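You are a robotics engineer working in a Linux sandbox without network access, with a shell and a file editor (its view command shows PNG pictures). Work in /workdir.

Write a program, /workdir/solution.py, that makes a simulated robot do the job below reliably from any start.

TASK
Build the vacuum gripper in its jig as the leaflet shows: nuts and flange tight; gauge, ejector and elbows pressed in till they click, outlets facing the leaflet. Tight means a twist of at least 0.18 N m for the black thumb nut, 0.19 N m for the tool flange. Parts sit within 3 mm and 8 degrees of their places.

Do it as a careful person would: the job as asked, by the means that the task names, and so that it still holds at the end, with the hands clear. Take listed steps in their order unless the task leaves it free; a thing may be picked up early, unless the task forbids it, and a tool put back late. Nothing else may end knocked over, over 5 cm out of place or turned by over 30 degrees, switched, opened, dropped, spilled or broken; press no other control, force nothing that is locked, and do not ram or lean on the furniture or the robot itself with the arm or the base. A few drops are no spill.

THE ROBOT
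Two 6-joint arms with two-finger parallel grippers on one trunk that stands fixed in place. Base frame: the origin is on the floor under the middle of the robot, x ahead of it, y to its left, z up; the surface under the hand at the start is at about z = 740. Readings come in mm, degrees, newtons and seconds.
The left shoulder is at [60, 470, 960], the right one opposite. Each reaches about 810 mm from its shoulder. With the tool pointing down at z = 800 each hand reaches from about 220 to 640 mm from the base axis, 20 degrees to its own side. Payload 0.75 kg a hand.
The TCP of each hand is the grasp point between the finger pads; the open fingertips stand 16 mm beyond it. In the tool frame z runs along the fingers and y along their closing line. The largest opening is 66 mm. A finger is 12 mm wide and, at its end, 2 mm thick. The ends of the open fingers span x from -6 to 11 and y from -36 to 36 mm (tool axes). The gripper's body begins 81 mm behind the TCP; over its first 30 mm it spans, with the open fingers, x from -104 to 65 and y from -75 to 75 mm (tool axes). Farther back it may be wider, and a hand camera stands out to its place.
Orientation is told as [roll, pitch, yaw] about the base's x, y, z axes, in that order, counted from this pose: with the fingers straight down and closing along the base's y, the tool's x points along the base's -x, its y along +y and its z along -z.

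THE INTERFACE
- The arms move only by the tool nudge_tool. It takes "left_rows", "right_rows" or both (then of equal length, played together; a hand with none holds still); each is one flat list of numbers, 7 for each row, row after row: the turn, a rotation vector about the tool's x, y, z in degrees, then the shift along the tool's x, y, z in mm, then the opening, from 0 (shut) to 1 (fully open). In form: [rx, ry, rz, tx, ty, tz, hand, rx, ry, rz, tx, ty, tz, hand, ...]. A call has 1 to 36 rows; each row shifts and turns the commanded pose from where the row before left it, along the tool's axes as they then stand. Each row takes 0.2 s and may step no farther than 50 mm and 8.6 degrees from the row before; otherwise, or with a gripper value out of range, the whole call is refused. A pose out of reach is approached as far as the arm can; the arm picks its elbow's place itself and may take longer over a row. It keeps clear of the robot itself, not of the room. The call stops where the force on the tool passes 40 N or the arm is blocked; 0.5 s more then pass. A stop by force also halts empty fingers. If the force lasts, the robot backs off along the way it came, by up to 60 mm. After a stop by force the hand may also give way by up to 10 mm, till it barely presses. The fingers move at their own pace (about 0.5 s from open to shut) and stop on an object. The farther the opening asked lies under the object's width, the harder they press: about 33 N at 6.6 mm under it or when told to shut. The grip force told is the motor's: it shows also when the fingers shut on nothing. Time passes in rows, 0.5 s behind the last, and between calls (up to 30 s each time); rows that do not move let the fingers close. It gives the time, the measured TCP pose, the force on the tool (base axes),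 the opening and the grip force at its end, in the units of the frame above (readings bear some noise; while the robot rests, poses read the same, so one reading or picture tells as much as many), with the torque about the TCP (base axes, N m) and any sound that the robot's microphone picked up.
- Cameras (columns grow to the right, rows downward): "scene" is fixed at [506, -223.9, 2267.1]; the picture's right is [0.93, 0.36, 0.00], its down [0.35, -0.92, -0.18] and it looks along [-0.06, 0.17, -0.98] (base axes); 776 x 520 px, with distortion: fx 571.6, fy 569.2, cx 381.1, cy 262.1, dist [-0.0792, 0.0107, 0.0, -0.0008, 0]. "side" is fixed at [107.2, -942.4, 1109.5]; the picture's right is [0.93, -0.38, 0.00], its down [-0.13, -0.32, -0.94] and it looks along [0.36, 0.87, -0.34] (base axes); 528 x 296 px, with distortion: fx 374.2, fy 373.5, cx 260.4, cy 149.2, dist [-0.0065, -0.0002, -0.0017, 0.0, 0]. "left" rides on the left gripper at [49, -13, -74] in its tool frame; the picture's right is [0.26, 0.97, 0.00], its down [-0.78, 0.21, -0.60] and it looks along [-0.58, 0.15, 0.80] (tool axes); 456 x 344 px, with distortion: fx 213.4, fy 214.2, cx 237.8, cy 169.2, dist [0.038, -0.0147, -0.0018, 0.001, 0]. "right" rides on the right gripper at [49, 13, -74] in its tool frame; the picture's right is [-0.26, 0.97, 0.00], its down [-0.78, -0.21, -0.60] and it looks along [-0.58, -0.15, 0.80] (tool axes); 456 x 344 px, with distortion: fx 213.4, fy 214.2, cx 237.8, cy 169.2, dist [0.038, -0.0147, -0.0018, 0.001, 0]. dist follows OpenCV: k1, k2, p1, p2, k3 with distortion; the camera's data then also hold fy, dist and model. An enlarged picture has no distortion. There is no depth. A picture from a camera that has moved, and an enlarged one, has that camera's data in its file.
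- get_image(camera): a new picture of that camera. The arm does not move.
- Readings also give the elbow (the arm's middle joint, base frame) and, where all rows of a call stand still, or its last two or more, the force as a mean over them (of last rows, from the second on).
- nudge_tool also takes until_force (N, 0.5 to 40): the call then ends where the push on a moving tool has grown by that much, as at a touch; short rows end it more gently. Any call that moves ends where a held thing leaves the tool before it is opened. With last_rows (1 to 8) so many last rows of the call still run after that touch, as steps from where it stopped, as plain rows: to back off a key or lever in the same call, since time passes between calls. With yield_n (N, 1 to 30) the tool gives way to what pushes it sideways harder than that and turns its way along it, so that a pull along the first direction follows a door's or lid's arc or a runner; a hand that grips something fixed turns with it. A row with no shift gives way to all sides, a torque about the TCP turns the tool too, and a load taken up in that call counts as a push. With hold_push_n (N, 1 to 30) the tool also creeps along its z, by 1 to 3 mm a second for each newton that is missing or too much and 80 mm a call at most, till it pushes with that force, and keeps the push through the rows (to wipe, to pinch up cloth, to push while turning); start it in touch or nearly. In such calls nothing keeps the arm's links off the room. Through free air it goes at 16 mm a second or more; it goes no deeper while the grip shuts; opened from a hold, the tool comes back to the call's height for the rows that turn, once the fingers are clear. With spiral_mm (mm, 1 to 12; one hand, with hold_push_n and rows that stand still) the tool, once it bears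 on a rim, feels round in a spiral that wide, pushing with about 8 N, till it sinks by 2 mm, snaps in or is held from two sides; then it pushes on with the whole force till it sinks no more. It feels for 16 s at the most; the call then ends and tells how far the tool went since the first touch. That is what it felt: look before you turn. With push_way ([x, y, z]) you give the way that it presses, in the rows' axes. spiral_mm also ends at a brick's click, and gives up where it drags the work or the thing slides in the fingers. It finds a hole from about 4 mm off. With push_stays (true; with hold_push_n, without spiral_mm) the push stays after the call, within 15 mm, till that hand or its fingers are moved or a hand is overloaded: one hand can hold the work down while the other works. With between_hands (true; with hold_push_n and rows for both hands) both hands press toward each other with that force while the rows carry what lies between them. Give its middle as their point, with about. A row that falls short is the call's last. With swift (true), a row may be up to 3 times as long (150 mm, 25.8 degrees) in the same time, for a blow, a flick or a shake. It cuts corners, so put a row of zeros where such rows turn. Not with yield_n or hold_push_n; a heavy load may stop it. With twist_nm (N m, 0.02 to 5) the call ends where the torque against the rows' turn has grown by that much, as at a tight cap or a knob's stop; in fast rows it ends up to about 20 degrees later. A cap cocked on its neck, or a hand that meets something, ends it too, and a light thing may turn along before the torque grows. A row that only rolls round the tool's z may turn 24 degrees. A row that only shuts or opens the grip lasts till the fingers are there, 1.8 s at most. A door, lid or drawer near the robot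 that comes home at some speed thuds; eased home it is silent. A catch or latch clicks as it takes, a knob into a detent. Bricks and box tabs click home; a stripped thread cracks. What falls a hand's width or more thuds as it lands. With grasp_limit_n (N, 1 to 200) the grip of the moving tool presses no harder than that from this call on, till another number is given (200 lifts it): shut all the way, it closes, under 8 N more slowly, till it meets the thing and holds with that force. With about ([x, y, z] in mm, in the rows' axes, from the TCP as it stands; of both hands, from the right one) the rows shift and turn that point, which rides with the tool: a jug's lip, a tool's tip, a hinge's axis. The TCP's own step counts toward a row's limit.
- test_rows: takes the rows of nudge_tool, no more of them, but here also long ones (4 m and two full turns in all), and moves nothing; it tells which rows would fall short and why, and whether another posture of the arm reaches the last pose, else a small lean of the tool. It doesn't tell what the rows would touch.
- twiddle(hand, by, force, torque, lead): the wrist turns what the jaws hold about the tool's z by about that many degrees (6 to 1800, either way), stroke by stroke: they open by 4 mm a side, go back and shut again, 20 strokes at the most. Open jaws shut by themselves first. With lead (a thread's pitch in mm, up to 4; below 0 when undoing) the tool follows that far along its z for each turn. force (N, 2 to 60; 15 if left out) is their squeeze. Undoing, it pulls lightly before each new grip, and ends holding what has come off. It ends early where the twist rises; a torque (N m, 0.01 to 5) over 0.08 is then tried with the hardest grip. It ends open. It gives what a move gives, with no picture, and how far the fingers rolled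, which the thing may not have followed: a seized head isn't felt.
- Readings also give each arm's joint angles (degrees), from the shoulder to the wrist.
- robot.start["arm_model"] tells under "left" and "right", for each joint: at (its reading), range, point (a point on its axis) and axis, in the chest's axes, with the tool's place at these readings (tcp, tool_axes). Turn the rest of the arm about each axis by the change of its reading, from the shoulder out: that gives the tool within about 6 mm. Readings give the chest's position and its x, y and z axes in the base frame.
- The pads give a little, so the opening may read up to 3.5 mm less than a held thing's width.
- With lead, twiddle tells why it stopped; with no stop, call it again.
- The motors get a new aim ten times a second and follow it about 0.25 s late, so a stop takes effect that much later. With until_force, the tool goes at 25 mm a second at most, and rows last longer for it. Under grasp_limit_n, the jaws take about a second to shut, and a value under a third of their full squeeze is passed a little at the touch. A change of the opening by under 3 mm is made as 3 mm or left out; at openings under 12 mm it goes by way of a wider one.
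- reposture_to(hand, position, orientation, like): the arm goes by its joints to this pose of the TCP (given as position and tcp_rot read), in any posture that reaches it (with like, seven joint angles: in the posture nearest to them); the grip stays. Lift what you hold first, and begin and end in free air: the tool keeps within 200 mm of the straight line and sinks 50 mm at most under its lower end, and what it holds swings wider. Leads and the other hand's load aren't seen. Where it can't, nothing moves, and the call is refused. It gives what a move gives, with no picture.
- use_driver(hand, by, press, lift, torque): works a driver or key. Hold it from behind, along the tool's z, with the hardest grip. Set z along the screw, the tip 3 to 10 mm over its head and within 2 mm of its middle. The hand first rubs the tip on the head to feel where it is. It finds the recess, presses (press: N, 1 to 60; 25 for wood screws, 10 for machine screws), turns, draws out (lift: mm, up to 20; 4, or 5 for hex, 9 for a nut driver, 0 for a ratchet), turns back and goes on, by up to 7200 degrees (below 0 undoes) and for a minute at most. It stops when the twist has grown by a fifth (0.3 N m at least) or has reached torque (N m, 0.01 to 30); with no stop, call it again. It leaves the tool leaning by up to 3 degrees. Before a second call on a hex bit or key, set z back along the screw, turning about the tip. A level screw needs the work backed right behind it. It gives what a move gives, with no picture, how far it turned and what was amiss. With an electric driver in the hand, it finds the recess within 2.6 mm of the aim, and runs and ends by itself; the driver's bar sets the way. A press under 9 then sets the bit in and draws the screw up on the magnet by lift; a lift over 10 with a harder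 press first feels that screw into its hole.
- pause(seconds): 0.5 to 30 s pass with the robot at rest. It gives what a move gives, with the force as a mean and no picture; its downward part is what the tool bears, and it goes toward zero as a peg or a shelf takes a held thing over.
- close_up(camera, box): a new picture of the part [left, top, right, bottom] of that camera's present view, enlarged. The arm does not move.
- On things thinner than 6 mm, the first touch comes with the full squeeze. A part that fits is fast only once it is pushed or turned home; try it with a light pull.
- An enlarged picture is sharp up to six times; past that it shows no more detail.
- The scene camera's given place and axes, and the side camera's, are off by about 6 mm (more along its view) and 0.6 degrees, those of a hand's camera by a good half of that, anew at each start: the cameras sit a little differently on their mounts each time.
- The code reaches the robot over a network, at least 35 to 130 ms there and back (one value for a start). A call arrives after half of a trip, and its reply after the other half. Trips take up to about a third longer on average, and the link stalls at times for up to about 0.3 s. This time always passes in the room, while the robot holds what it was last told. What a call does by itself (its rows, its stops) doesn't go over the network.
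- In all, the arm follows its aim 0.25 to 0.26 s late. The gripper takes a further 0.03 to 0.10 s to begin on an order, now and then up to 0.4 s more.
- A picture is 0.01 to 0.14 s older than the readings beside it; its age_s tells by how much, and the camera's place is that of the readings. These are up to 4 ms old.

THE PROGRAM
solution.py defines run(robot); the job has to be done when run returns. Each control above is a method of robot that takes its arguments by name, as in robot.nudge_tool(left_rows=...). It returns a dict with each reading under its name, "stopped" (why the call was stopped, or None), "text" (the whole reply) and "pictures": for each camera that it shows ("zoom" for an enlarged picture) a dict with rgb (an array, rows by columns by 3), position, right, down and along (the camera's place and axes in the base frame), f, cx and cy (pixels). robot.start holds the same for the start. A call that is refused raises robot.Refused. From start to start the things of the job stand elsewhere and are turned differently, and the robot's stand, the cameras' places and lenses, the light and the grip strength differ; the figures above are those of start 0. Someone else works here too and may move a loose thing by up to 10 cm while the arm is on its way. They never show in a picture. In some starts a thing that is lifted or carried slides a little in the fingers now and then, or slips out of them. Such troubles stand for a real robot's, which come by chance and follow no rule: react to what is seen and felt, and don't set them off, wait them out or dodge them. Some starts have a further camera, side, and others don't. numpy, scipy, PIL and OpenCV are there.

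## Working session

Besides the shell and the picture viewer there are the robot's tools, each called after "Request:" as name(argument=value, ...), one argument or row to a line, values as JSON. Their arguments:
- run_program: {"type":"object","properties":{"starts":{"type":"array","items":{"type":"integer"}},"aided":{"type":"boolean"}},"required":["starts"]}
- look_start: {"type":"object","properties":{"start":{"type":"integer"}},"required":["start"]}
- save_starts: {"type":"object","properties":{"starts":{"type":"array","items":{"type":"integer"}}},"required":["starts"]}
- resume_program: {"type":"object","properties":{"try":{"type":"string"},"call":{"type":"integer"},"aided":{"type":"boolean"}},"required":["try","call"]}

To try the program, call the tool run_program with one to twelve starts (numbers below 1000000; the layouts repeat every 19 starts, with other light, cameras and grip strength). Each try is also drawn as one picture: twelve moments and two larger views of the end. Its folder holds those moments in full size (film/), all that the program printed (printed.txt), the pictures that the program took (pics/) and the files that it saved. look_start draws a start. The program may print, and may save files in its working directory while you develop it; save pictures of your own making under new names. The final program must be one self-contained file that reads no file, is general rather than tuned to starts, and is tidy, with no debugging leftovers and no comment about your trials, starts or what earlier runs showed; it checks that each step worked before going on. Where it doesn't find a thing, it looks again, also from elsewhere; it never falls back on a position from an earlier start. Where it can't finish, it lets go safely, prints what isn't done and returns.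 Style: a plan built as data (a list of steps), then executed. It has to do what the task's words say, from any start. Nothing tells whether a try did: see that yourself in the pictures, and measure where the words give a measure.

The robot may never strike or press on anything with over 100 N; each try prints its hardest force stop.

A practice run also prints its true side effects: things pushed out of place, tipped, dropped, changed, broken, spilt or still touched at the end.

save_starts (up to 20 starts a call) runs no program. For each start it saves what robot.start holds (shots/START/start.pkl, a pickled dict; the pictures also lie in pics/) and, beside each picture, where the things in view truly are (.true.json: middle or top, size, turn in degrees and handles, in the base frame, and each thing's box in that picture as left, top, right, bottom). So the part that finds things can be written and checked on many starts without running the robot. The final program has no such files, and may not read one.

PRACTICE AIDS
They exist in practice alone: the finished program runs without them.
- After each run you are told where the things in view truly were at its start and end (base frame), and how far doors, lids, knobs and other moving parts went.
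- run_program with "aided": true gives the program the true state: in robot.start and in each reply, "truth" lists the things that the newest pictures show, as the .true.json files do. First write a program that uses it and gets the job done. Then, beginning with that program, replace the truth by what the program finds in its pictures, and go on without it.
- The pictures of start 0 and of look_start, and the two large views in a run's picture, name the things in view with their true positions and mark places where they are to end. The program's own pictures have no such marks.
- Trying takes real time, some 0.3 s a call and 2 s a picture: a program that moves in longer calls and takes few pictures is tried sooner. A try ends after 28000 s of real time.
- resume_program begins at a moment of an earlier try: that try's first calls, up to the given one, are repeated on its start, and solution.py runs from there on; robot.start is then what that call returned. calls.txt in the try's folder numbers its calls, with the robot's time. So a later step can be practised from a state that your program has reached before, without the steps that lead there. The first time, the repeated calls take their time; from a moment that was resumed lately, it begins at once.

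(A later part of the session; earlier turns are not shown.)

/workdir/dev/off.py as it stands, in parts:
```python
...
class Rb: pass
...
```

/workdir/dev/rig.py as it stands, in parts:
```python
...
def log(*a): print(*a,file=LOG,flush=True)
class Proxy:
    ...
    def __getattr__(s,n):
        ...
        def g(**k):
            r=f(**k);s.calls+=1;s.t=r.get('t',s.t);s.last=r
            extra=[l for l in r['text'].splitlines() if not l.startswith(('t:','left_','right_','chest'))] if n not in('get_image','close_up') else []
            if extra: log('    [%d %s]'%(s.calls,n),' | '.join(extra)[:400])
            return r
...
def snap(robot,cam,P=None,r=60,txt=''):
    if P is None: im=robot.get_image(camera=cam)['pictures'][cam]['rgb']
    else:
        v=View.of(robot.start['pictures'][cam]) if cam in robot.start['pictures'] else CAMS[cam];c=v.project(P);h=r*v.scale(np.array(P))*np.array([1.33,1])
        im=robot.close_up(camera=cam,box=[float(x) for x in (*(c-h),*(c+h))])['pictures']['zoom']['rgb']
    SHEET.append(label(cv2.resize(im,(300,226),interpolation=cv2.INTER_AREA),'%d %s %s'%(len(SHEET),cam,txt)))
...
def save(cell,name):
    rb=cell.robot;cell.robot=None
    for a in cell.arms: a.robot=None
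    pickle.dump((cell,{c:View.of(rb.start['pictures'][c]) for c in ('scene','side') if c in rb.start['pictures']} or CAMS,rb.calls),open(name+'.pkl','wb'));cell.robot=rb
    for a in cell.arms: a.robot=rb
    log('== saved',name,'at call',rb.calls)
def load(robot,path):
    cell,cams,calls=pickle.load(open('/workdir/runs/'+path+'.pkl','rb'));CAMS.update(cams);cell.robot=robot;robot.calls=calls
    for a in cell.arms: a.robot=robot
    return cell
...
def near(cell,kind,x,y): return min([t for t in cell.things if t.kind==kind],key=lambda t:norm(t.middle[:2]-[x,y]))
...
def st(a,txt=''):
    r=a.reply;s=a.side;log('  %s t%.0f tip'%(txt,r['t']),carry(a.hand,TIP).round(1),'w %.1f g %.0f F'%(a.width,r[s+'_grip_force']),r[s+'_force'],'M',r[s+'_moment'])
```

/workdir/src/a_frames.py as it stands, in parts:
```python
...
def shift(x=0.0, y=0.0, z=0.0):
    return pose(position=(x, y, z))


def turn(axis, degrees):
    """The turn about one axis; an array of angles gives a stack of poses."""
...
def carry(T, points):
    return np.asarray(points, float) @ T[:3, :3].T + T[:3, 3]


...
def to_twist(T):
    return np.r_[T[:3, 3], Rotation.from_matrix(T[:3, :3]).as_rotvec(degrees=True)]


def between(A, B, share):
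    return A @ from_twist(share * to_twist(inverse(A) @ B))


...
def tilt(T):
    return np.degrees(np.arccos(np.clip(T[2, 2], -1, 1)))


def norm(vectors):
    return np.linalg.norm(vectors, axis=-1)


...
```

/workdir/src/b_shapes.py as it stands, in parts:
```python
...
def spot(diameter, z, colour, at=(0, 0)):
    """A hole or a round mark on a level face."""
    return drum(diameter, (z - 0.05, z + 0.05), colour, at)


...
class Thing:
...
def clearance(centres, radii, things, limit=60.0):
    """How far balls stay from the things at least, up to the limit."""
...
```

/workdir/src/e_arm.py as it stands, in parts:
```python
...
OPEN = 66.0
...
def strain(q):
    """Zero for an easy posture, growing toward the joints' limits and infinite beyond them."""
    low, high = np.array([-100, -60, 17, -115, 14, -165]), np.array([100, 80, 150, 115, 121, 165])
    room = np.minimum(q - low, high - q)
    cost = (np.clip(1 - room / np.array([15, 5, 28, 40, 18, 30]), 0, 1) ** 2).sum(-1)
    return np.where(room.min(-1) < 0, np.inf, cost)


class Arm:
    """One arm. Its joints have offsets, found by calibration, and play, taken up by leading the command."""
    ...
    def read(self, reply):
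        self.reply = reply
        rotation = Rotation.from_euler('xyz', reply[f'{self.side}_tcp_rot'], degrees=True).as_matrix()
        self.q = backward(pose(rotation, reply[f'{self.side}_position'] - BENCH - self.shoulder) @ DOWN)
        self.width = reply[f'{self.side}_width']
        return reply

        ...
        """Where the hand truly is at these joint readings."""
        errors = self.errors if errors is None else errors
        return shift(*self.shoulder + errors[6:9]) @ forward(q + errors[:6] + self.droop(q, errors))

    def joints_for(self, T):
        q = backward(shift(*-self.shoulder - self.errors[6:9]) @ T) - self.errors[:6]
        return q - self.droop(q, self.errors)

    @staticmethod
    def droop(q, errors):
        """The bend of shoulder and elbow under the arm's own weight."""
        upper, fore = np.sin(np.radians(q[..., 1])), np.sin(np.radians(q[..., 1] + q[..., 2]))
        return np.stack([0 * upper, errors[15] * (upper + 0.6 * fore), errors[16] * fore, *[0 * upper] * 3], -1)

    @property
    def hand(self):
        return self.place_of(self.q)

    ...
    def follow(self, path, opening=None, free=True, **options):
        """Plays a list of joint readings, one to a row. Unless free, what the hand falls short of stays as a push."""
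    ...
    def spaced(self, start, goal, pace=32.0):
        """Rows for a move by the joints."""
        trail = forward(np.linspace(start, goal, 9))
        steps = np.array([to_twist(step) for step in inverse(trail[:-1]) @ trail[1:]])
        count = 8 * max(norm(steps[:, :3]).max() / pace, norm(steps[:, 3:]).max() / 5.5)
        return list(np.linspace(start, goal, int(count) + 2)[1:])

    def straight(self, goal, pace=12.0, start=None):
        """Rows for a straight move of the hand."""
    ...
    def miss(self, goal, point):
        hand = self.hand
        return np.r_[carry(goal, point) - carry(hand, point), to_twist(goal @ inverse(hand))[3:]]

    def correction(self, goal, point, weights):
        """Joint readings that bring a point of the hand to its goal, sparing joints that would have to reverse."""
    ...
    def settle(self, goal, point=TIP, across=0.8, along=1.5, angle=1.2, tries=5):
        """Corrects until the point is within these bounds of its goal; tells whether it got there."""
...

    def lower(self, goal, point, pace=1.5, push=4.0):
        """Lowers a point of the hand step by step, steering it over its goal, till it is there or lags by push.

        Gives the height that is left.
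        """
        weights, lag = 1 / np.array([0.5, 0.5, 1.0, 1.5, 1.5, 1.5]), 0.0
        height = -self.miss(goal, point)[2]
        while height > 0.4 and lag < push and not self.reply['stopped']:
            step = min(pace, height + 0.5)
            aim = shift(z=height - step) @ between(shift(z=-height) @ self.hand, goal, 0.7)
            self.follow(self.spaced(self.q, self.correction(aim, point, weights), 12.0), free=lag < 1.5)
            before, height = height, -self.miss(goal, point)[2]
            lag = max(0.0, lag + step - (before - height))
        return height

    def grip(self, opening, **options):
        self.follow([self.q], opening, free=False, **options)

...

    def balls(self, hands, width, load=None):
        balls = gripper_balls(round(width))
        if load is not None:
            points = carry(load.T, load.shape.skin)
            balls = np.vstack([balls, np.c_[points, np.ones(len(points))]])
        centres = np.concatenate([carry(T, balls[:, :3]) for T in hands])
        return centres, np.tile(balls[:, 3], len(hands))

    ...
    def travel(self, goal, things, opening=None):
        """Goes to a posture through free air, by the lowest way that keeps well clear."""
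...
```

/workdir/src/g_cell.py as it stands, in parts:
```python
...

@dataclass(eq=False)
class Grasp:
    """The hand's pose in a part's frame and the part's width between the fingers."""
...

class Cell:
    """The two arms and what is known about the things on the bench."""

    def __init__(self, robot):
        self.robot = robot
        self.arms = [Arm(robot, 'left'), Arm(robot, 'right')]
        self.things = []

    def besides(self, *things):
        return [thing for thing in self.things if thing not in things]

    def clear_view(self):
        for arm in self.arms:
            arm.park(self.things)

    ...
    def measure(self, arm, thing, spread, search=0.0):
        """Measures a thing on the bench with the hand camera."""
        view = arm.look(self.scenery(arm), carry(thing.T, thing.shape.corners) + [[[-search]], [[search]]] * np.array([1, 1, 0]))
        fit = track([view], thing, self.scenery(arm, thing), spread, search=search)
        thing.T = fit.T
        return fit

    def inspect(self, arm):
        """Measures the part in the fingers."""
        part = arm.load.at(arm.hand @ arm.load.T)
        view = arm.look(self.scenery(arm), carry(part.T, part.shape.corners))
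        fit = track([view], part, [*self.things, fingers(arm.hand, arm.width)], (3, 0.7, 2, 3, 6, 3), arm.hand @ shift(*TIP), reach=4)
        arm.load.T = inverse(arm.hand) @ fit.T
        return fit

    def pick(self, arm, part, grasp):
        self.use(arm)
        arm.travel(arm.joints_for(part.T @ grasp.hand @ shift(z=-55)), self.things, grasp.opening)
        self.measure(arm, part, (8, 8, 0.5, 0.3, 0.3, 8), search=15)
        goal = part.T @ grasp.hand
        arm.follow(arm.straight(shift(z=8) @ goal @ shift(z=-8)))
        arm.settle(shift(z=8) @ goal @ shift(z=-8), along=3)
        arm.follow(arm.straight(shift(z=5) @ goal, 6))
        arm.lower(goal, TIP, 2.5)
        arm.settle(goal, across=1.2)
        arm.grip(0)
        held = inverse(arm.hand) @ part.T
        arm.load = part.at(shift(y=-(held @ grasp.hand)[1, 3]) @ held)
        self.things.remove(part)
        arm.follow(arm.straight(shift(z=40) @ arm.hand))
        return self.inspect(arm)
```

View /workdir/runs/017_start0/sheet0.png

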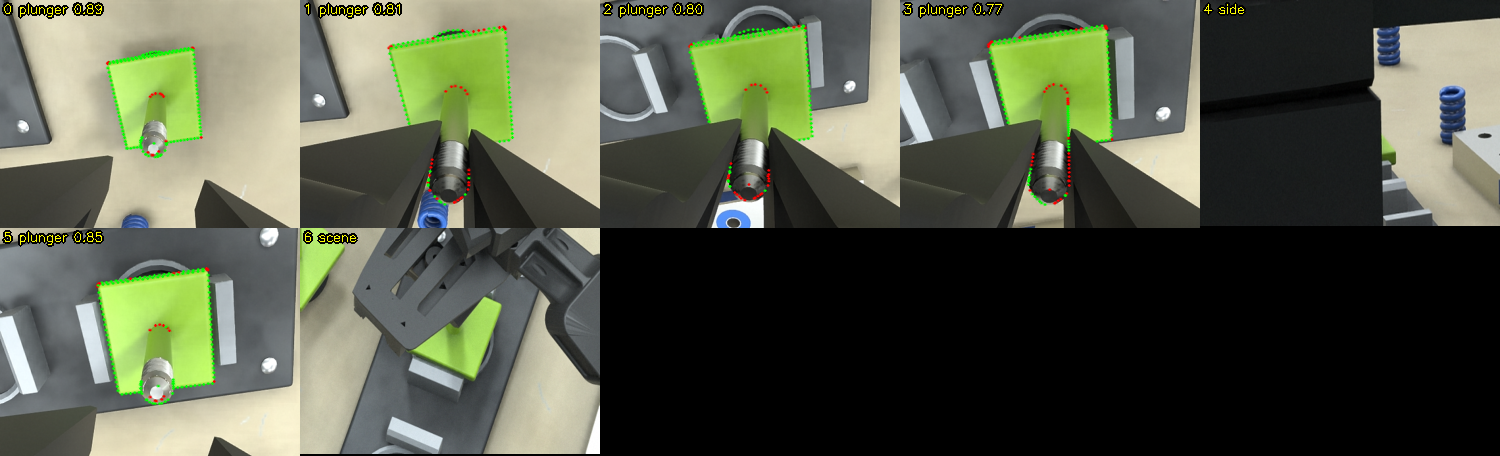

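```bash
cd /workdir; sed -i "s/l.startswith(('t:','left_','right_','chest'))/l.startswith(('t:','left_','right_','chest','left joints','right joints'))/" dev/rig.py
cat > src/f_planner.py <<'E'
# ---------------------------------------------------------------------------- grasps and regrasps

@dataclass(eq=False)
class Grasp:
    """The hand's pose in a part's frame, the part's width between the fingers and a cost for a poor hold."""
    hand: np.ndarray
    width: float
    cost: float = 0.0

    @property
    def opening(self):
        return min(self.width + 14, OPEN)


def fan(centre, heading_, width, depth, leans, cost=0.0, frame=np.eye(4)):
    """Grasps from above, leaning about one closing line, whose fingertips pass the centre by depth."""
    line = frame @ shift(*centre) @ turn('z', heading_)
    return [Grasp(line @ turn('y', lean) @ DOWN @ shift(*[0, 0, depth] - TIP), width, cost) for lean in leans]


def both_ways(centre, heading_, *rest, **named):
    return fan(centre, heading_, *rest, **named) + fan(centre, heading_ + 180, *rest, **named)


def lying(side, height, pitch=0.0):
    return shift(z=height) @ turn('x', side * 90 + pitch)


@dataclass
class Kind:
    """How a kind of part is gripped, how many turns about its axis leave it alike and how it rests on the bench."""
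    grasps: list
    fold: int
    rests: list


LEANS = (0, -12, 12, -22, 22, -33, 33, -45, 45, -56, 56)
SIDEWAYS = (-90, -70, -56, -48, -40, 40, 48, 56, 70, 90)
KINDS = {
    'plunger': Kind([g for way in range(0, 90, 15) for g in fan((0, 0, 72), way, 10, 3, LEANS)], 4, [np.eye(4)]),
    'spring': Kind(fan((0, 0, 18), 0, 20.6, 3, LEANS), 24, [np.eye(4)]),
    'nut': Kind(fan((0, 0, 7.5), 0, 27.5, 2, LEANS), 24, [np.eye(4)]),
    'flange': Kind(fan((0, 0, 46), 0, 50, 3, LEANS), 24, [np.eye(4)]),
    'gauge': Kind(fan((0, 0, 36), 0, 40, 3, LEANS), 24, [np.eye(4)]),
    'ejector': Kind(both_ways((0, 0, 28), 0, 20, 4, LEANS) + both_ways((11, 0, 28), 90, 58, 3, SIDEWAYS, 0.3)
                    + [g for side in (-1, 1) for g in both_ways((-11, side * 26, 0), 0, 28, 3, LEANS[:9], 0.3, turn('x', side * 90))],
                    1, [lying(side, 10) @ shift(-8, 0, -24) for side in (-1, 1)]),
    'elbow': Kind(both_ways((0, 0, 27), 0, 18, 3, LEANS) + both_ways((8.5, 0, 29), 90, 35, 2, SIDEWAYS, 0.3)
                  + [g for side in (-1, 1) for g in both_ways((16, side * 29, 0), 0, 15, 2, LEANS[:9], 0.5, turn('x', side * 90))]
                  + [g for side in (-1, 1) for g in both_ways((0, side * 15, 0), 90, 18, 2, LEANS[:9], 0.5, turn('x', side * 90))],
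                  1, [lying(side, 9) @ shift(-5, 0, -24) for side in (-1, 1)]),
    'bar': Kind(both_ways((0, 0, 8), 90, 40, 3, LEANS), 1, [np.eye(4)]),
}
HOVER, HOP_COST = 55.0, 2.5


@dataclass
class Hop:
    """One carry: an arm takes the part, as it is at start, by a grasp and sets it down at end."""
    arm: Arm
    grasp: Grasp
    start: np.ndarray
    end: np.ndarray
    last: bool


class Stations:
    """The cost of holding a part at each of some places, for each of its like turns, each grasp and each arm.

    Collisions are only looked for where a route would use a hold.
    """

    def __init__(self, kind, places, arms, things, rises=(45.0,), sweep=0.0):
        self.grasps, self.things, self.rises = kind.grasps, things, rises
        self.poses = np.array(places)[:, None] @ turn('z', np.arange(kind.fold) * 360 / kind.fold)
        hands = self.poses[:, :, None] @ np.array([grasp.hand for grasp in self.grasps])
        self.costs = np.full(hands.shape[:3] + (len(arms),), np.inf)
        self.checked = np.zeros(self.costs.shape, bool)
        openings = np.array([grasp.opening for grasp in self.grasps])
        usable = (hands[..., 2, 2] < -0.45) & (carry_z(hands, TIP) - abs(hands[..., 2, 1]) * openings / 2 > 3)
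        lean = np.degrees(np.arccos(np.clip(-hands[..., 2, 2], -1, 1)))
        basic = 0.5 * (lean / 45) ** 2 + 3 * hands[..., 2, 1] ** 2 + [grasp.cost for grasp in self.grasps]
        hands, poses = hands[usable], np.broadcast_to(self.poses[:, :, None], hands.shape)[usable]
        tests = [hands, hands @ shift(z=-HOVER), shift(z=max(rises)) @ hands]
        if sweep:
            tests += [poses @ turn('z', angle) @ inverse(poses) @ hands for angle in (-sweep, sweep)]
            basic += 1.5 * (lean > 4)
        for index, arm in enumerate(arms):
            self.costs[..., index][usable] = basic[usable] + np.max([strain(arm.joints_for(T)) for T in tests], 0)
        self.arms, self.least = arms, self.costs.min(1)

    def confirm(self, place, grasp, arm):
        """Tells whether the cheapest hold of this sort keeps its cost; gives the part's pose for it as well."""
        turn_ = self.costs[place, :, grasp, arm].argmin()
        entry, T = (place, turn_, grasp), self.poses[place, turn_]
        if self.checked[entry].all():
            return True, T
        hand, opening = T @ self.grasps[grasp].hand, self.grasps[grasp].opening
        hands = [hand @ shift(z=-back) for back in (0, 12, 30, HOVER)] + [shift(z=up) @ hand for up in (15, *self.rises)]
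        centres, radii = Arm.balls(hands, opening)
        gap = min(clearance(centres, radii, self.things, 10.0), 2 * (centres[:, 2] - radii).min() + 3)
        extra = np.inf if gap < 1.5 else 1.5 * (1 - gap / 10) ** 2
        self.checked[entry], self.costs[entry] = True, self.costs[entry] + extra
        self.least[place] = self.costs[place].min(0)
        return extra == 0, T


def carry_z(poses, point):
    return poses[..., 2, :3] @ point + poses[..., 2, 3]


def cheapest_route(start, relays, goal, most):
    """The cheapest list of (stations, place, grasp, arm), two for each carry, with its cost."""
    layers, holding = [], start.least[0]
    trail = [(holding, None)]
    for _ in range(most - 1):
        arriving = (relays.least + holding).reshape(len(relays.least), -1)
        leaving = relays.least + arriving.min(1)[:, None, None] + HOP_COST
        holding = leaving.min(0)
        trail.append((holding, (leaving.argmin(0), arriving.argmin(1))))
    totals = np.array([goal.least + holding for holding, _ in trail])
    hops, place, *hold = np.unravel_index(totals.argmin(), totals.shape)
    route = [(goal, place, *hold)]
    for _, (places, holds) in trail[hops:0:-1]:
        place = places[tuple(hold)]
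        route.append((relays, place, *hold))
        hold = np.unravel_index(holds[place], holding.shape)
        route.append((relays, place, *hold))
    return [(start, 0, *hold)] + route[::-1], totals.min()


def find_route(start, relays, goal, most):
    """The cheapest route that is free of collisions, as a list of hops, with its cost."""
    while True:
        route, cost = cheapest_route(start, relays, goal, most)
        if cost == np.inf:
            return [], cost
        results = [stations.confirm(*hold) for stations, *hold in route]
        if all(kept for kept, _ in results):
            return [Hop(start.arms[route[k][3]], start.grasps[route[k][2]], results[k][1], results[k + 1][1], k + 2 == len(route))
                    for k in range(0, len(route), 2)], cost
E
python3 - <<'E'
s=open('/workdir/src/e_arm.py').read()
s=s.replace("    def balls(self, hands, width, load=None):","    @staticmethod\n    def balls(hands, width, load=None):")
open('/workdir/src/e_arm.py','w').write(s)
s=open('/workdir/src/g_cell.py').read()
a=s.index("@dataclass(eq=False)\nclass Grasp");b=s.index("class Cell")
s=s[:a]+s[b:]
s=s.replace("    def pick(self",'''    def free_places(self, part):
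        """Poses in which the part can rest on the bench, well apart from everything."""
        kind, others = KINDS[part.kind], self.besides(part)
        reach = 25 if part.kind == 'bar' else norm(part.shape.corners[:, :2]).max() + 15
        spots = np.array([(x, y, 0.0) for x in range(250, 620, 35) for y in range(-400, 401, 50)])
        spots = [spot for spot in spots if clearance(spot[None] + [0, 0, 6], np.array([reach]), others) > 18]
        yaws = range(0, 360, 30) if kind.fold == 1 else (0, 30, 60) if kind.fold == 4 else (0,)
        places = [shift(*spot) @ turn('z', yaw) @ rest for spot in spots for yaw in yaws for rest in kind.rests]
        if part.kind == 'bar':
            skin = part.shape.skin
            places = [T for T in places if clearance(carry(T, skin), np.zeros(len(skin)), others, 20) > 15]
        return places

    def route(self, part, goal, rises=(45.0,), sweep=0.0):
        """The hops that bring a part to its goal."""
        kind, others = KINDS[part.kind], self.besides(part)
        start = Stations(kind, [part.T], self.arms, others)
        end = Stations(kind, [goal], self.arms, others, rises, sweep)
        hops, cost = find_route(start, None, end, 1)
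        if cost > HOP_COST + 0.3:
            hops, cost = find_route(start, Stations(kind, self.free_places(part), self.arms, others), end, 3)
        return hops, cost

    def pick(self''')
open('/workdir/src/g_cell.py','w').write(s)
s=open('/workdir/src/f_planner.py').read()
s=s.replace("    layers, holding = [], start.least[0]","    holding = start.least[0]")
s=s.replace("both_ways((0, 0, 8), 90, 40, 3, LEANS)","both_ways((0, 0, 8), 90, 40, 3, LEANS)")
open('/workdir/src/f_planner.py','w').write(s)
E
cat > /tmp/a.py <<'E'
import sys,os; sys.path.insert(0,'/workdir/dev');os.chdir('/tmp')
from rig import *
cell=load(Rb(),'017_start0/c0')
J=cell.jig.T
def desc(h):
    f=lambda T:'(%d,%d,%d) lean %d strain %.1f'%(*T[:3,3],180-tilt(T@h.grasp.hand),strain(h.arm.joints_for(T@h.grasp.hand)))
    return '%s w%d %s -> %s'%(h.arm.side,h.grasp.width,f(h.start),f(h.end))
for x,y,sg in ((322,-490,90),):
    cell.things.append(Thing('elbow',SHAPES['elbow'],shift(310.5,-482.2,9)@turn('z',0)@turn('x',90)))
cell.things.append(Thing('ejector',SHAPES['ejector'],shift(465.75,-187.1,10)@turn('z',-32.7)@turn('x',-90)))
goals={'plunger':[(135,8),(-135,8)],'spring':[(-135,36)],'nut':[(135,88)],'flange':[(0,76)],'gauge':[(90,76)],'ejector':[(-90,76)],'elbow':[(177,76),(-177,76)],'bar':[(0,68)]}
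for p in list(cell.things):
  for y,z in goals.get(p.kind,[]):
    t=time.time();hops,c=cell.route(p,J@shift(0,y,z),sweep=30*(p.kind in('nut','flange')));print(p.kind,y,'%.1f %.1fs'%(c,time.time()-t),' | '.join(map(desc,hops)))
E
python3 /tmp/a.py
```

```text
bar 0 0.5 0.0s left w40 (543,57,0) lean 21 strain 0.3 -> (421,56,68) lean 21 strain 0.0
plunger 135 0.5 0.0s left w10 (693,290,0) lean 32 strain 0.0 -> (421,191,8) lean 32 strain 0.0
plunger -135 0.5 0.0s left w10 (693,290,0) lean 32 strain 0.0 -> (421,-78,7) lean 32 strain 0.0
spring -135 0.5 0.0s left w20 (531,301,0) lean 32 strain 0.0 -> (421,-78,35) lean 32 strain 0.0
plunger 135 0.0 0.0s left w10 (438,329,0) lean 0 strain 0.0 -> (421,191,8) lean 0 strain 0.0
plunger -135 0.5 0.0s left w10 (438,329,0) lean 32 strain 0.0 -> (421,-78,7) lean 32 strain 0.0
spring -135 0.5 0.0s left w20 (431,553,0) lean 32 strain 0.0 -> (421,-78,35) lean 32 strain 0.0
plunger 135 0.0 0.0s left w10 (318,198,0) lean 0 strain 0.0 -> (421,191,8) lean 0 strain 0.0
plunger -135 0.5 0.0s left w10 (318,198,0) lean 32 strain 0.0 -> (421,-78,7) lean 32 strain 0.0
spring -135 0.5 0.0s left w20 (314,366,0) lean 32 strain 0.0 -> (421,-78,35) lean 32 strain 0.0
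plunger 135 0.2 0.0s left w10 (259,485,0) lean 11 strain 0.1 -> (421,191,8) lean 11 strain 0.0
plunger -135 0.5 0.0s left w10 (259,485,0) lean 32 strain 0.0 -> (421,-78,7) lean 32 strain 0.0
spring -135 0.5 0.0s left w20 (540,505,0) lean 32 strain 0.0 -> (421,-78,35) lean 32 strain 0.0
nut 135 2.5 0.1s right w27 (603,-379,0) lean 0 strain 0.0 -> (250,0,0) lean 0 strain 0.0 | left w27 (250,0,0) lean 0 strain 0.0 -> (421,191,88) lean 0 strain 0.0
nut 135 2.5 0.1s right w27 (546,-378,0) lean 0 strain 0.0 -> (250,0,0) lean 0 strain 0.0 | left w27 (250,0,0) lean 0 strain 0.0 -> (421,191,88) lean 0 strain 0.0
nut 135 0.6 0.0s left w27 (238,-91,0) lean 0 strain 0.5 -> (421,191,88) lean 0 strain 0.0
nut 135 2.0 0.0s left w27 (329,-138,0) lean 32 strain 0.0 -> (421,191,88) lean 32 strain 0.0
flange 0 0.1 0.0s left w50 (324,102,0) lean 0 strain 0.0 -> (421,56,76) lean 0 strain 0.0
gauge 90 1.2 0.0s right w40 (261,-390,0) lean 45 strain 0.0 -> (421,146,76) lean 45 strain 0.1
elbow 177 4.9 0.2s right w35 (310,-482,9) lean 0 strain 0.2 -> (309,4,8) lean 0 strain 0.0 | left w35 (309,4,8) lean 41 strain 0.0 -> (421,233,76) lean 47 strain 0.0
elbow -177 5.0 0.1s right w35 (310,-482,9) lean 0 strain 0.2 -> (274,4,8) lean 0 strain 0.0 | left w35 (274,4,8) lean 34 strain 0.0 -> (421,-120,75) lean 55 strain 0.0
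ejector -90 5.6 0.1s right w58 (465,-187,10) lean 0 strain 0.0 -> (244,24,9) lean 0 strain 0.0 | right w58 (244,24,9) lean 42 strain 0.0 -> (421,-33,75) lean 48 strain 0.0
```

```bash
cd /workdir; cat >> src/g_cell.py <<'E'

    def bring(self, arm, goal, entry):
        """Carries the held part to just over the height, above its goal, at which it enters its place."""
        arm.travel(arm.joints_for(shift(z=entry + 25) @ goal @ inverse(arm.load.T)), self.things)
        self.inspect(arm)
        point, hand = arm.load.T[:3, 3], goal @ inverse(arm.load.T)
        arm.follow(arm.straight(shift(z=entry + 12) @ hand))
        arm.settle(shift(z=entry + 12) @ hand, point, across=1.0, along=4)
        return hand, point

    def release(self, arm, opening):
        part = arm.load.at(arm.hand @ arm.load.T)
        arm.grip(opening)
        arm.load = None
        self.things.append(part)
        arm.follow(arm.straight(arm.hand @ shift(z=-HOVER)))
        return part
E
cat > solution.py <<'E'
import sys; sys.path.insert(0,'/workdir/dev')
from rig import *
@guarded
def run(robot):
    cell=load(robot,'017_start0/c1');J=cell.jig.T
    def move(p,goal,entry,short=0,pace=2.):
        hops,c=cell.route(p,goal,(entry+25,));h=hops[0];a=h.arm;assert h.last
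        p.T=h.start;cell.pick(a,p,h.grasp);st(a,'picked');log('  in hand',to_twist(h.grasp.hand@a.load.T))
        H,pt=cell.bring(a,h.end,entry)
        left=a.lower(shift(z=max(entry-8,short))@H,pt,pace)
        if entry-8>short and left<2: left=a.lower(shift(z=short)@H,pt,4.,6.)
        st(a,'lowered %.1f'%left);log(a.miss(H,pt));cell.inspect(a)
        p=cell.release(a,h.grasp.opening);p.T=h.end
        cell.measure(a,p,(2,2,2,2,2,5),5);log('RESULT',to_twist(inverse(h.end)@p.T));return p
    for (x,y),u in (((317,191),45),((691,283),-45),((258,477),-135)): move(near(cell,'plunger',x,y),J@shift(0,u,8),8)
    for (x,y),u in (((530,293),135),((430,544),45),((313,358),-45),((539,496),-135)):
        rod=near(cell,'plunger',*carry(J,(0,u,0))[:2]);move(near(cell,'spring',x,y),shift(*carry(rod.T,(0,0,28))),69,20)
    save(cell,'c2');snap(robot,'scene',J[:3,3],220)
    b=cell.bar=move(near(cell,'bar',0,0),J@shift(0,0,68),37);save(cell,'c3')
    cell.clear_view();snap(robot,'scene',J[:3,3],220);snap(robot,'side',J[:3,3]+[0,-100,60],80)
E
```

```text
(no output)
```

Request:
resume_program(
  try="017_start0",
  call=101,
)

```text
start 0: the program ran to its end; ended at 463 s after 288 calls; force stops 0; side effects: none; picture: runs/018_start0/film.png
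truly, at the start (base frame, mm): suction plunger middle [691.0, 283.0, 788.0], turned -151.0 degrees; blue spring middle [530.0, 293.0, 756.0], turned -170.0 degrees; suction plunger middle [437.0, 322.0, 788.0], turned 93.0 degrees; blue spring middle [430.0, 544.0, 756.0], turned 105.0 degrees; suction plunger middle [317.0, 191.0, 788.0], turned 164.0 degrees; blue spring middle [313.0, 358.0, 756.0], turned 104.0 degrees; suction plunger middle [258.0, 477.0, 788.0], turned -143.0 degrees; blue spring middle [539.0, 496.0, 756.0], turned -169.0 degrees; vacuum bar middle [542.0, 51.0, 750.0], turned -87.0 degrees; black thumb nut middle [603.0, -385.0, 747.0], turned -18.0 degrees; black thumb nut middle [546.0, -385.0, 747.0], turned -170.0 degrees; black thumb nut middle [238.0, -98.0, 747.0], turned -14.0 degrees; black thumb nut middle [329.0, -146.0, 747.0], turned 163.0 degrees; tool flange middle [323.0, 95.0, 766.0], turned 61.0 degrees; vacuum gauge middle [261.0, -397.0, 763.0], turned 18.0 degrees; vacuum ejector middle [485.0, -184.0, 750.0], turned -41.0 degrees
truly, at the end (base frame, mm): suction plunger middle [419.0, 5.0, 796.0], turned 90.0 degrees; blue spring middle [420.0, 186.0, 792.0], turned 23.0 degrees; suction plunger middle [421.0, 186.0, 796.0], turned 89.0 degrees; blue spring middle [420.0, 96.0, 792.0], turned 66.0 degrees; suction plunger middle [420.0, 95.0, 796.0], turned 180.0 degrees; blue spring middle [420.0, 5.0, 792.0], turned -173.0 degrees; suction plunger middle [421.0, -86.0, 796.0], turned -1.0 degrees; blue spring middle [420.0, -86.0, 792.0], turned -95.0 degrees; vacuum bar middle [420.0, 49.0, 818.0], turned -90.0 degrees; black thumb nut middle [603.0, -385.0, 747.0], turned -18.0 degrees; black thumb nut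 middle [546.0, -385.0, 747.0], turned -170.0 degrees; black thumb nut middle [238.0, -98.0, 747.0], turned -14.0 degrees; black thumb nut middle [329.0, -146.0, 747.0], turned 163.0 degrees; tool flange middle [323.0, 95.0, 766.0], turned 61.0 degrees; vacuum gauge middle [261.0, -397.0, 763.0], turned 18.0 degrees; vacuum ejector middle [485.0, -184.0, 750.0], turned -41.0 degrees
```

```bash
cd /workdir; ls runs | tail -1; cat runs/018*/out.txt
```

```text
018_start0
  #0 track plunger share 0.85 n 125 moved [ 0.6 -1.3  0.6  0.1 -0.  -0.2]
  #1 track plunger share 0.75 n 153 moved [-0.1  0.  -0.8 -0.5 -0.8  0.1]
  picked t161 tip [316.2 197.9 107.8] w 8.7 g 33 F [-0.5, -0.1, -5.7] M [-0.08, -0.06, 0.07]
  in hand [ 0.86  0.97 -0.38  1.06 -0.51  0.26]
  #2 track plunger share 0.70 n 153 moved [0.  0.1 0.3 0.2 0.2 0. ]
  lowered 0.3 t177 tip [421.3 101.5  77.4] w 8.7 g 33 F [-3.6, 3.6, 4.4] M [0.11, 0.16, -0.01]
[-0.15 -0.01 -0.32 -0.36  0.31  0.1 ]
  #3 track plunger share 0.66 n 139 moved [-0.1 -0.2  0.  -0.1  0.1 -0.2]
  #4 track plunger share 0.83 n 139 moved [-0.3 -0.1  0.2  0.  -0.  -0.2]
RESULT [ 0.08 -0.25  0.18  0.01  0.04 -0.22]
  #5 track plunger share 0.91 n 158 moved [-1.2 -1.2 -0.5 -0.2  0.1 -0.2]
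  #6 track plunger share 0.70 n 165 moved [ 0.1 -0.4 -0.5 -0.  -0.7  0.6]
  picked t195 tip [692.6 290.8 102.9] w 8.7 g 33 F [-0.1, -0.5, -5.1] M [-0.02, -0.12, 0.05]
  in hand [ 1.12  1.93  0.49  1.15 -0.41  1.1 ]
  #7 track plunger share 0.75 n 165 moved [ 0.1 -0.   0.3  0.6 -0.1 -0.2]
  lowered 12.3 t208 tip [421.9  10.1  89.1] w 8.7 g 33 F [-3.0, 1.4, 1.1] M [0.01, 0.06, 0.1]
[ -1.89   1.16 -12.34   0.1    0.74   0.18]
  #8 track plunger share 0.70 n 163 moved [ 0.1  0.1  0.1 -0.2  0.1  0. ]
  #9 track plunger share 0.83 n 161 moved [-0.7 -0.6  0.1  0.2 -0.2 -0.7]
RESULT [ 0.53  0.37  0.09 -0.22  0.18 -0.74]
  #10 track plunger share 0.92 n 119 moved [ 0.8 -2.4 -0.1 -0.2 -0.   0.4]
  #11 track plunger share 0.87 n 83 moved [-0.5 -0.  -0.8 -0.  -0.1 -0.1]
  picked t229 tip [256.1 482.9 109. ] w 8.7 g 33 F [-0.8, 0.9, -6.0] M [0.06, -0.13, -0.07]
  in hand [ 0.8   0.54 -0.06  0.02 -0.37  0.03]
  #12 track plunger share 0.89 n 82 moved [-0.1  0.2  0.  -0.3  0.1  0. ]
  lowered 0.5 t250 tip [424.5 -80.8  78.1] w 8.7 g 32 F [-4.7, 7.4, 3.8] M [-0.06, -0.11, 0.07]
[-1.47  1.16 -0.53  0.02  0.03  0.21]
  #13 track plunger share 0.86 n 81 moved [-0.2 -0.   0.1  0.3  0.4  0.1]
  #14 track plunger share 0.82 n 115 moved [ 0.4 -0.8  1.5  0.1  0.1 -0.3]
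RESULT [-0.79 -0.34  1.49  0.1  -0.06 -0.29]
  #15 track spring share 0.90 n 250 moved [-0.6 -1.8  0.2 -0.2  0.   1.9]
  #16 track spring share 0.88 n 346 moved [ 0.2 -0.1  0.9  1.  -0.5  1.2]
  picked t276 tip [530.4 300.1  51.2] w 19.2 g 33 F [-0.1, 0.1, -4.5] M [0.0, -0.12, 0.07]
  in hand [ 0.01 -0.15  1.57 -0.21 -1.26  1.22]
  #17 track spring share 0.85 n 346 moved [-0.   0.1  0.1 -0.3  0.1  1.3]
  lowered -1.1 t303 tip [421.6 192.5  68.7] w 18.9 g 33 F [-3.3, 2.9, 1.5] M [0.08, 0.02, 0.08]
[  0.85  -0.59 -18.87  -0.4   -0.3    0.05]
  #18 track spring share 0.65 n 318 moved [-0.1  0.4 -0.1 -1.9 -0.8  0.6]
  #19 track spring share 0.95 n 183 moved [-0.7  1.   0.9 -1.7 -0.1  2.3]
RESULT [-0.58 -0.68  0.92  0.06 -1.74  2.32]
  #20 track spring share 0.93 n 221 moved [-0.3 -3.7 -0.7 -0.3  0.1  0.5]
  #21 track spring share 0.72 n 346 moved [ 0.   0.   0.1 -1.  -0.3  0.3]
  picked t316 tip [430.6 549.8  54.5] w 18.6 g 33 F [1.1, 0.5, -4.5] M [0.09, -0.1, 0.09]
  in hand [ 0.86  0.16  0.2   0.52 -1.28 -0.12]
  #22 track spring share 0.71 n 346 moved [-0.  -0.2 -0.1 -0.7 -0.1  0.8]
  lowered -0.7 t338 tip [421.3 101.7  70.4] w 18.6 g 33 F [-0.4, 0.5, 2.1] M [-0.02, 0.08, -0.02]
[  0.06   0.5  -19.31  -0.22   0.02   0.09]
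  #23 track spring share 0.71 n 293 moved [-0.   0.1 -0.9  1.   0.1 -1. ]
  #24 track spring share 0.89 n 186 moved [ 0.2  0.8  0.  -0.2  0.5  0.1]
RESULT [-0.56 -0.46  0.04 -0.26 -0.51  0.15]
  #25 track spring share 0.85 n 220 moved [-0.6 -3.2 -0.4 -0.4  0.2  0.3]
  #26 track spring share 0.61 n 311 moved [ 0.6  0.3  0.4 -1.   0.2  0.2]
  picked t352 tip [312.8 363.9  53.1] w 18.9 g 33 F [-0.5, 1.1, -5.2] M [-0.04, -0.12, -0.01]
  in hand [-0.08  0.39  0.69  0.56 -1.27  0.14]
  #27 track spring share 0.80 n 309 moved [-0.1  0.3  0.2 -0.2 -0.4 -0.1]
  lowered -0.5 t374 tip [420.5  10.1  69.7] w 18.9 g 33 F [-5.0, 6.8, 1.9] M [0.06, 0.1, 0.08]
[  0.59  -0.26 -19.48  -0.43  -0.27   0.01]
  #28 track spring share 0.86 n 257 moved [ 0.  -0.1 -0.4 -0.2 -0.1 -0. ]
  #29 track spring share 0.90 n 201 moved [-0.1 -0.7 -0.6 -0.4 -0.9 -1.1]
RESULT [ 0.74 -0.25 -0.57  0.54 -0.81 -1.13]
  #30 track spring share 0.81 n 285 moved [-0.9 -3.9 -0.4 -0.1 -0.1  2.9]
  #31 track spring share 0.74 n 369 moved [ 0.2  0.4  0.1  2.3 -1.2  0.2]
  picked t392 tip [540.3 498.3  53.3] w 18.9 g 33 F [1.3, 1.2, -6.2] M [0.0, -0.12, 0.13]
  in hand [-1.67  0.16 -0.84  0.48  2.5   0.09]
  #32 track spring share 0.74 n 371 moved [-0.1  0.1  0.  -0.2 -0.   0.5]
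  lowered 15.2 t405 tip [424.  -81.9 130.2] w 18.9 g 33 F [1.0, -0.9, 4.1] M [0.17, 0.03, -0.08]
[ -0.74   1.07 -76.2    0.58   0.49   0.06]
  #33 track spring share 0.73 n 371 moved [-0.   0.   0.  -0.1  0.1  0.7]
  #34 track spring share 0.91 n 158 moved [ 0.4 -1.1 -0.4  0.6  0.8  0.3]
RESULT [ 0.83 -0.5  -0.4  -0.11  0.97  0.27]
== saved c2 at call 338
  #36 track bar share 1.00 n 222 moved [-0.2 -0.5  0.5 -0.   0.  -0. ]
  #37 track bar share 1.00 n 152 moved [ 0.2 -0.1 -0.  -0.4  0.3 -0. ]
  picked t426 tip [537.1  60.8  27.3] w 39.9 g 33 F [1.4, -0.8, -9.2] M [-0.12, -0.08, -0.04]
  in hand [ 0.07 -0.19  0.67 -0.78  0.44  0.02]
  #38 track bar share 0.88 n 152 moved [ 0.  -0.  -0.   0.  -0.1 -0. ]
  lowered 0.4 t449 tip [421.3  55.   73. ] w 39.9 g 33 F [-1.7, 2.0, 4.6] M [0.24, -0.01, 0.04]
[-0.28  0.8  -0.41 -0.2   0.33 -0.1 ]
  #39 track bar share 0.99 n 149 moved [ 0.  -0.   0.1 -0.3 -0.1 -0. ]
  #40 track bar share 1.00 n 214 moved [ 0.3 -0.7  0.6 -0.1  0.7  0.1]
RESULT [ 0.14 -0.77  0.63 -0.13  0.71  0.12]
== saved c3 at call 385
```

View /workdir/runs/018_start0/sheet1.png

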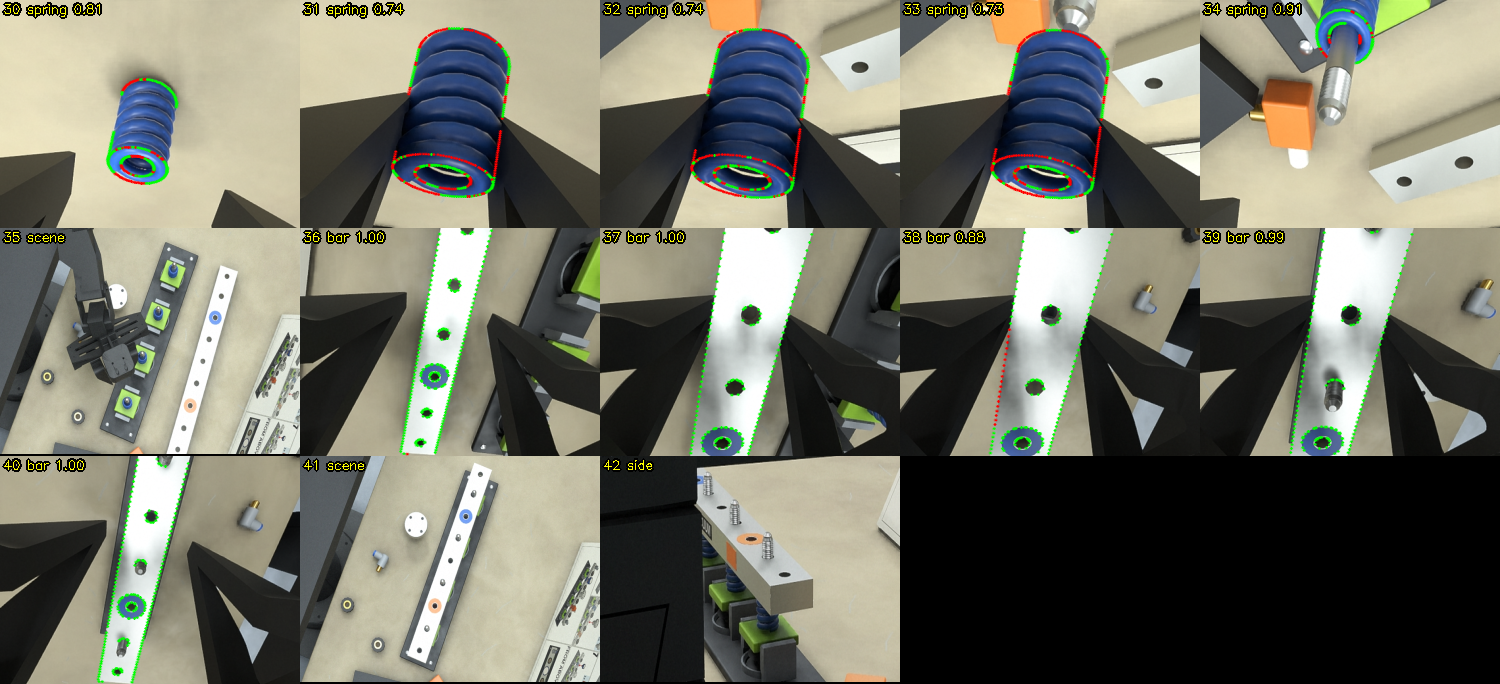

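```bash
cd /workdir
python3 - <<'E'
s=open('/workdir/src/e_arm.py').read()
a=s.index("    def lower(");b=s.index("    def grip(")
s=s[:a]+'''    def lower(self, goal, point, pace=1.5, push=9.0):
        """Lowers a point of the hand step by step, steering it over its goal, till it is there or bears that push.

        Gives the height that is left.
        """
        weights, lag = 1 / np.array([0.5, 0.5, 1.0, 1.5, 1.5, 1.5]), 0.0
        height = -self.miss(goal, point)[2]
        while height > 0.4 and not self.reply['stopped'] and lag < (3 if self.force[2] > push else 8 + push):
            step = min(pace, height + 0.5)
            aim = shift(z=height - step) @ between(shift(z=-height) @ self.hand, goal, 0.7)
            self.follow(self.spaced(self.q, self.correction(aim, point, weights), 12.0), free=lag < 1.5)
            before, height = height, -self.miss(goal, point)[2]
            lag = max(0.0, lag + step - (before - height))
        return height

'''+s[b:]
s=s.replace("""        self.width = reply[f'{self.side}_width']
""","""        self.width, self.force, self.moment = (np.array(reply[f'{self.side}_{name}']) for name in ('width', 'force', 'moment'))
""").replace("np.array(reply[f'{self.side}_{name}']) for name in ('width', 'force', 'moment'))","reply[f'{self.side}_{name}'] for name in ('width', 'force', 'moment'))")
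open('/workdir/src/e_arm.py','w').write(s)
E
cat > solution.py <<'E'
import sys; sys.path.insert(0,'/workdir/dev')
from rig import *
@guarded
def run(robot):
    cell=load(robot,'018_start0/c3');J=cell.jig.T;a=cell.arms[1];a.read(robot.start);cell.use(a)
    p=near(cell,'nut',329,-146);goal=cell.bar.T@shift(0,-135,20)
    g=Grasp(shift(z=7.5)@DOWN@shift(-.5,0,2-16),27.5);p.T=shift(*p.T[:3,3])
    cell.pick(a,p,g);st(a,'picked');log('  in hand',to_twist(a.load.T))
    H,pt=cell.bring(a,goal@turn('z',170),17);log(a.q)
    for k in range(14):
        left=a.lower(shift(z=max(-a.miss(H,pt)[2]-2,0))@H,pt,2.);st(a,'h %.1f'%-a.miss(H,pt)[2])
        if left>1: break
    cell.inspect(a);save(cell,'n0')
    for k in range(6):
        a.read(robot.nudge_tool(right_rows=[0,0,22.5,0,0,0,0]*2,hold_push_n=5));st(a,'turn %d h %.1f'%(45*k+45,-a.miss(H,pt)[2]))
    cell.inspect(a);snap(robot,'side',goal[:3,3],30)
    for k in range(4):
        a.read(robot.twiddle(hand='right',by=360,lead=1.5,torque=.25));st(a,'twiddle h %.1f'%-a.miss(H,pt)[2]);log(a.q);snap(robot,'side',goal[:3,3],30)
E
```

```text
(no output)
```

Request:
resume_program(
  try="018_start0",
  call=385,
)

```text
start 0: the program ran to its end; ended at 655 s after 48 calls; force stops 0; side effects: stem nut is still touched; picture: runs/019_start0/film.png
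truly, at the start (base frame, mm): suction plunger middle [691.0, 283.0, 788.0], turned -151.0 degrees; blue spring middle [530.0, 293.0, 756.0], turned -170.0 degrees; suction plunger middle [437.0, 322.0, 788.0], turned 93.0 degrees; blue spring middle [430.0, 544.0, 756.0], turned 105.0 degrees; suction plunger middle [317.0, 191.0, 788.0], turned 164.0 degrees; blue spring middle [313.0, 358.0, 756.0], turned 104.0 degrees; suction plunger middle [258.0, 477.0, 788.0], turned -143.0 degrees; blue spring middle [539.0, 496.0, 756.0], turned -169.0 degrees; vacuum bar middle [542.0, 51.0, 750.0], turned -87.0 degrees; black thumb nut middle [603.0, -385.0, 747.0], turned -18.0 degrees; black thumb nut middle [546.0, -385.0, 747.0], turned -170.0 degrees; black thumb nut middle [238.0, -98.0, 747.0], turned -14.0 degrees; black thumb nut middle [329.0, -146.0, 747.0], turned 163.0 degrees; tool flange middle [323.0, 95.0, 766.0], turned 61.0 degrees; vacuum gauge middle [261.0, -397.0, 763.0], turned 18.0 degrees; vacuum ejector middle [485.0, -184.0, 750.0], turned -41.0 degrees
truly, at the end (base frame, mm): suction plunger middle [420.0, 5.0, 796.0], turned 89.0 degrees; blue spring middle [421.0, 186.0, 792.0], turned 22.0 degrees; suction plunger middle [421.0, 185.0, 796.0], turned 89.0 degrees; blue spring middle [420.0, 95.0, 792.0], turned 66.0 degrees; suction plunger middle [420.0, 95.0, 796.0], turned 180.0 degrees; blue spring middle [420.0, 5.0, 792.0], turned -174.0 degrees; suction plunger middle [421.0, -86.0, 797.0], turned -2.0 degrees; blue spring middle [422.0, -86.0, 792.0], turned -96.0 degrees; vacuum bar middle [421.0, 49.0, 818.0], turned -90.0 degrees; black thumb nut middle [603.0, -385.0, 747.0], turned -18.0 degrees; black thumb nut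 middle [546.0, -385.0, 747.0], turned -170.0 degrees; black thumb nut middle [238.0, -98.0, 747.0], turned -14.0 degrees; black thumb nut middle [422.0, -87.0, 843.0], turned -7.0 degrees; tool flange middle [323.0, 95.0, 766.0], turned 61.0 degrees; vacuum gauge middle [261.0, -397.0, 763.0], turned 18.0 degrees; vacuum ejector middle [485.0, -184.0, 750.0], turned -41.0 degrees
```

```bash
cd /workdir; cat runs/019*/out.txt
```

```text
  #0 track nut share 0.84 n 314 moved [ 0.7  1.2  0.6 -0.1 -0.2  3. ]
  #1 track nut share 0.62 n 278 moved [ 0.7  0.2 -0.6  1.6 -1.6  0.1]
  picked t478 tip [ 328.  -138.5   43.1] w 26.4 g 33 F [-0.7, -0.1, -4.5] M [0.04, -0.04, -0.07]
  in hand [  0.04   0.26  20.75  -0.26 178.83  -2.2 ]
  #2 track nut share 0.70 n 277 moved [-0.  -0.   0.1 -0.   0.2 -0.1]
[  47.21   49.42   56.23   -0.65   72.23 -124.12]
  h 27.8 t490 tip [423.9 -79.4 121.4] w 26.4 g 33 F [0.1, -0.3, 2.4] M [0.05, 0.06, 0.0]
  h 23.6 t490 tip [423.5 -80.2 117.2] w 26.4 g 33 F [-1.9, -2.6, 2.0] M [-0.09, 0.15, 0.07]
  h 19.9 t492 tip [425.3 -79.2 113.5] w 26.4 g 33 F [0.2, 0.4, 2.0] M [0.01, 0.11, 0.03]
  h 18.0 t493 tip [425.7 -78.9 111.6] w 26.4 g 33 F [3.3, 2.3, 2.3] M [-0.03, 0.05, 0.11]
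  h 15.9 t494 tip [424.5 -79.1 109.5] w 26.4 g 33 F [2.5, 0.8, 2.0] M [-0.11, 0.03, 0.12]
  h 13.5 t496 tip [424.  -78.6 107.1] w 26.4 g 33 F [2.1, 2.5, 3.3] M [-0.12, 0.04, 0.1]
  h 11.4 t497 tip [423.4 -78.5 105. ] w 26.4 g 33 F [-2.0, -2.5, 1.6] M [0.04, 0.01, 0.11]
  h 8.1 t498 tip [422.8 -78.7 101.8] w 26.4 g 33 F [-1.4, -0.2, 3.4] M [0.01, -0.01, -0.13]
  h 8.1 t500 tip [424.  -79.1 101.8] w 26.4 g 34 F [-3.5, -1.9, 9.5] M [-0.23, 0.31, 0.05]
  #3 track nut share 0.86 n 278 moved [ 0.2 -0.1  0.2  0.6  0.6 -0. ]
== saved n0 at call 417
  turn 45 h 7.9 t501 tip [423.8 -80.8 101.5] w 26.4 g 33 F [-0.4, 0.4, 6.1] M [-0.27, 0.1, 0.11]
  turn 90 h 7.6 t502 tip [422.  -80.8 101.1] w 26.4 g 33 F [-0.5, -0.1, 6.7] M [-0.21, 0.15, 0.1]
  turn 135 h 7.2 t503 tip [420.7 -80.3 100.7] w 26.1 g 33 F [-5.9, -6.7, 6.0] M [-0.03, -0.14, 0.08]
  turn 180 h 7.1 t504 tip [421.4 -79.  100.7] w 26.1 g 33 F [-3.6, -3.4, 7.7] M [-0.37, 0.02, 0.11]
  turn 225 h 6.8 t505 tip [421.4 -77.8 100.4] w 26.1 g 33 F [-3.0, -3.2, 6.8] M [-0.19, 0.02, 0.16]
  turn 270 h 6.4 t506 tip [422.9 -76.5 100.1] w 26.1 g 32 F [-3.3, -1.8, 6.9] M [-0.11, 0.0, 0.06]
  #4 track nut share 0.72 n 274 moved [-0.1 -0.3  0.6 -0.7  1.6 -0.4]
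    [426 twiddle] fingers rolled: 3.0 | strokes: 3 | stopped: the arm has no room for the strokes
  twiddle h 7.4 t538 tip [424.3 -75.7 101. ] w 26.4 g 12 F [-1.2, -0.3, 0.1] M [-0.01, -0.2, -0.02]
[ 46.92  51.67  56.56  -0.11  70.57 175.46]
    [428 twiddle] fingers rolled: 2.0 | strokes: 2
  twiddle h 5.7 t605 tip [424.  -76.8  99.3] w 66.0 g 0 F [0.4, 1.1, 1.8] M [-0.06, 0.09, 0.06]
[ 46.57  51.22  57.73   0.68  69.39 175.24]
    [430 twiddle] fingers rolled: 3.0 | strokes: 3 | stopped: the arm has no room for the strokes
  twiddle h 6.2 t632 tip [424.2 -78.   99.9] w 27.3 g 12 F [-1.9, 0.3, 0.0] M [0.01, -0.25, -0.09]
[ 46.03  51.22  57.64   1.81  69.77 175.4 ]
    [432 twiddle] fingers rolled: 3.0 | strokes: 3 | stopped: the arm has no room for the strokes
  twiddle h 6.2 t655 tip [423.8 -77.2  99.9] w 27.3 g 13 F [-0.8, 0.1, 0.2] M [-0.02, -0.24, 0.11]
[ 45.67  51.26  57.63   2.99  69.73 175.13]
```

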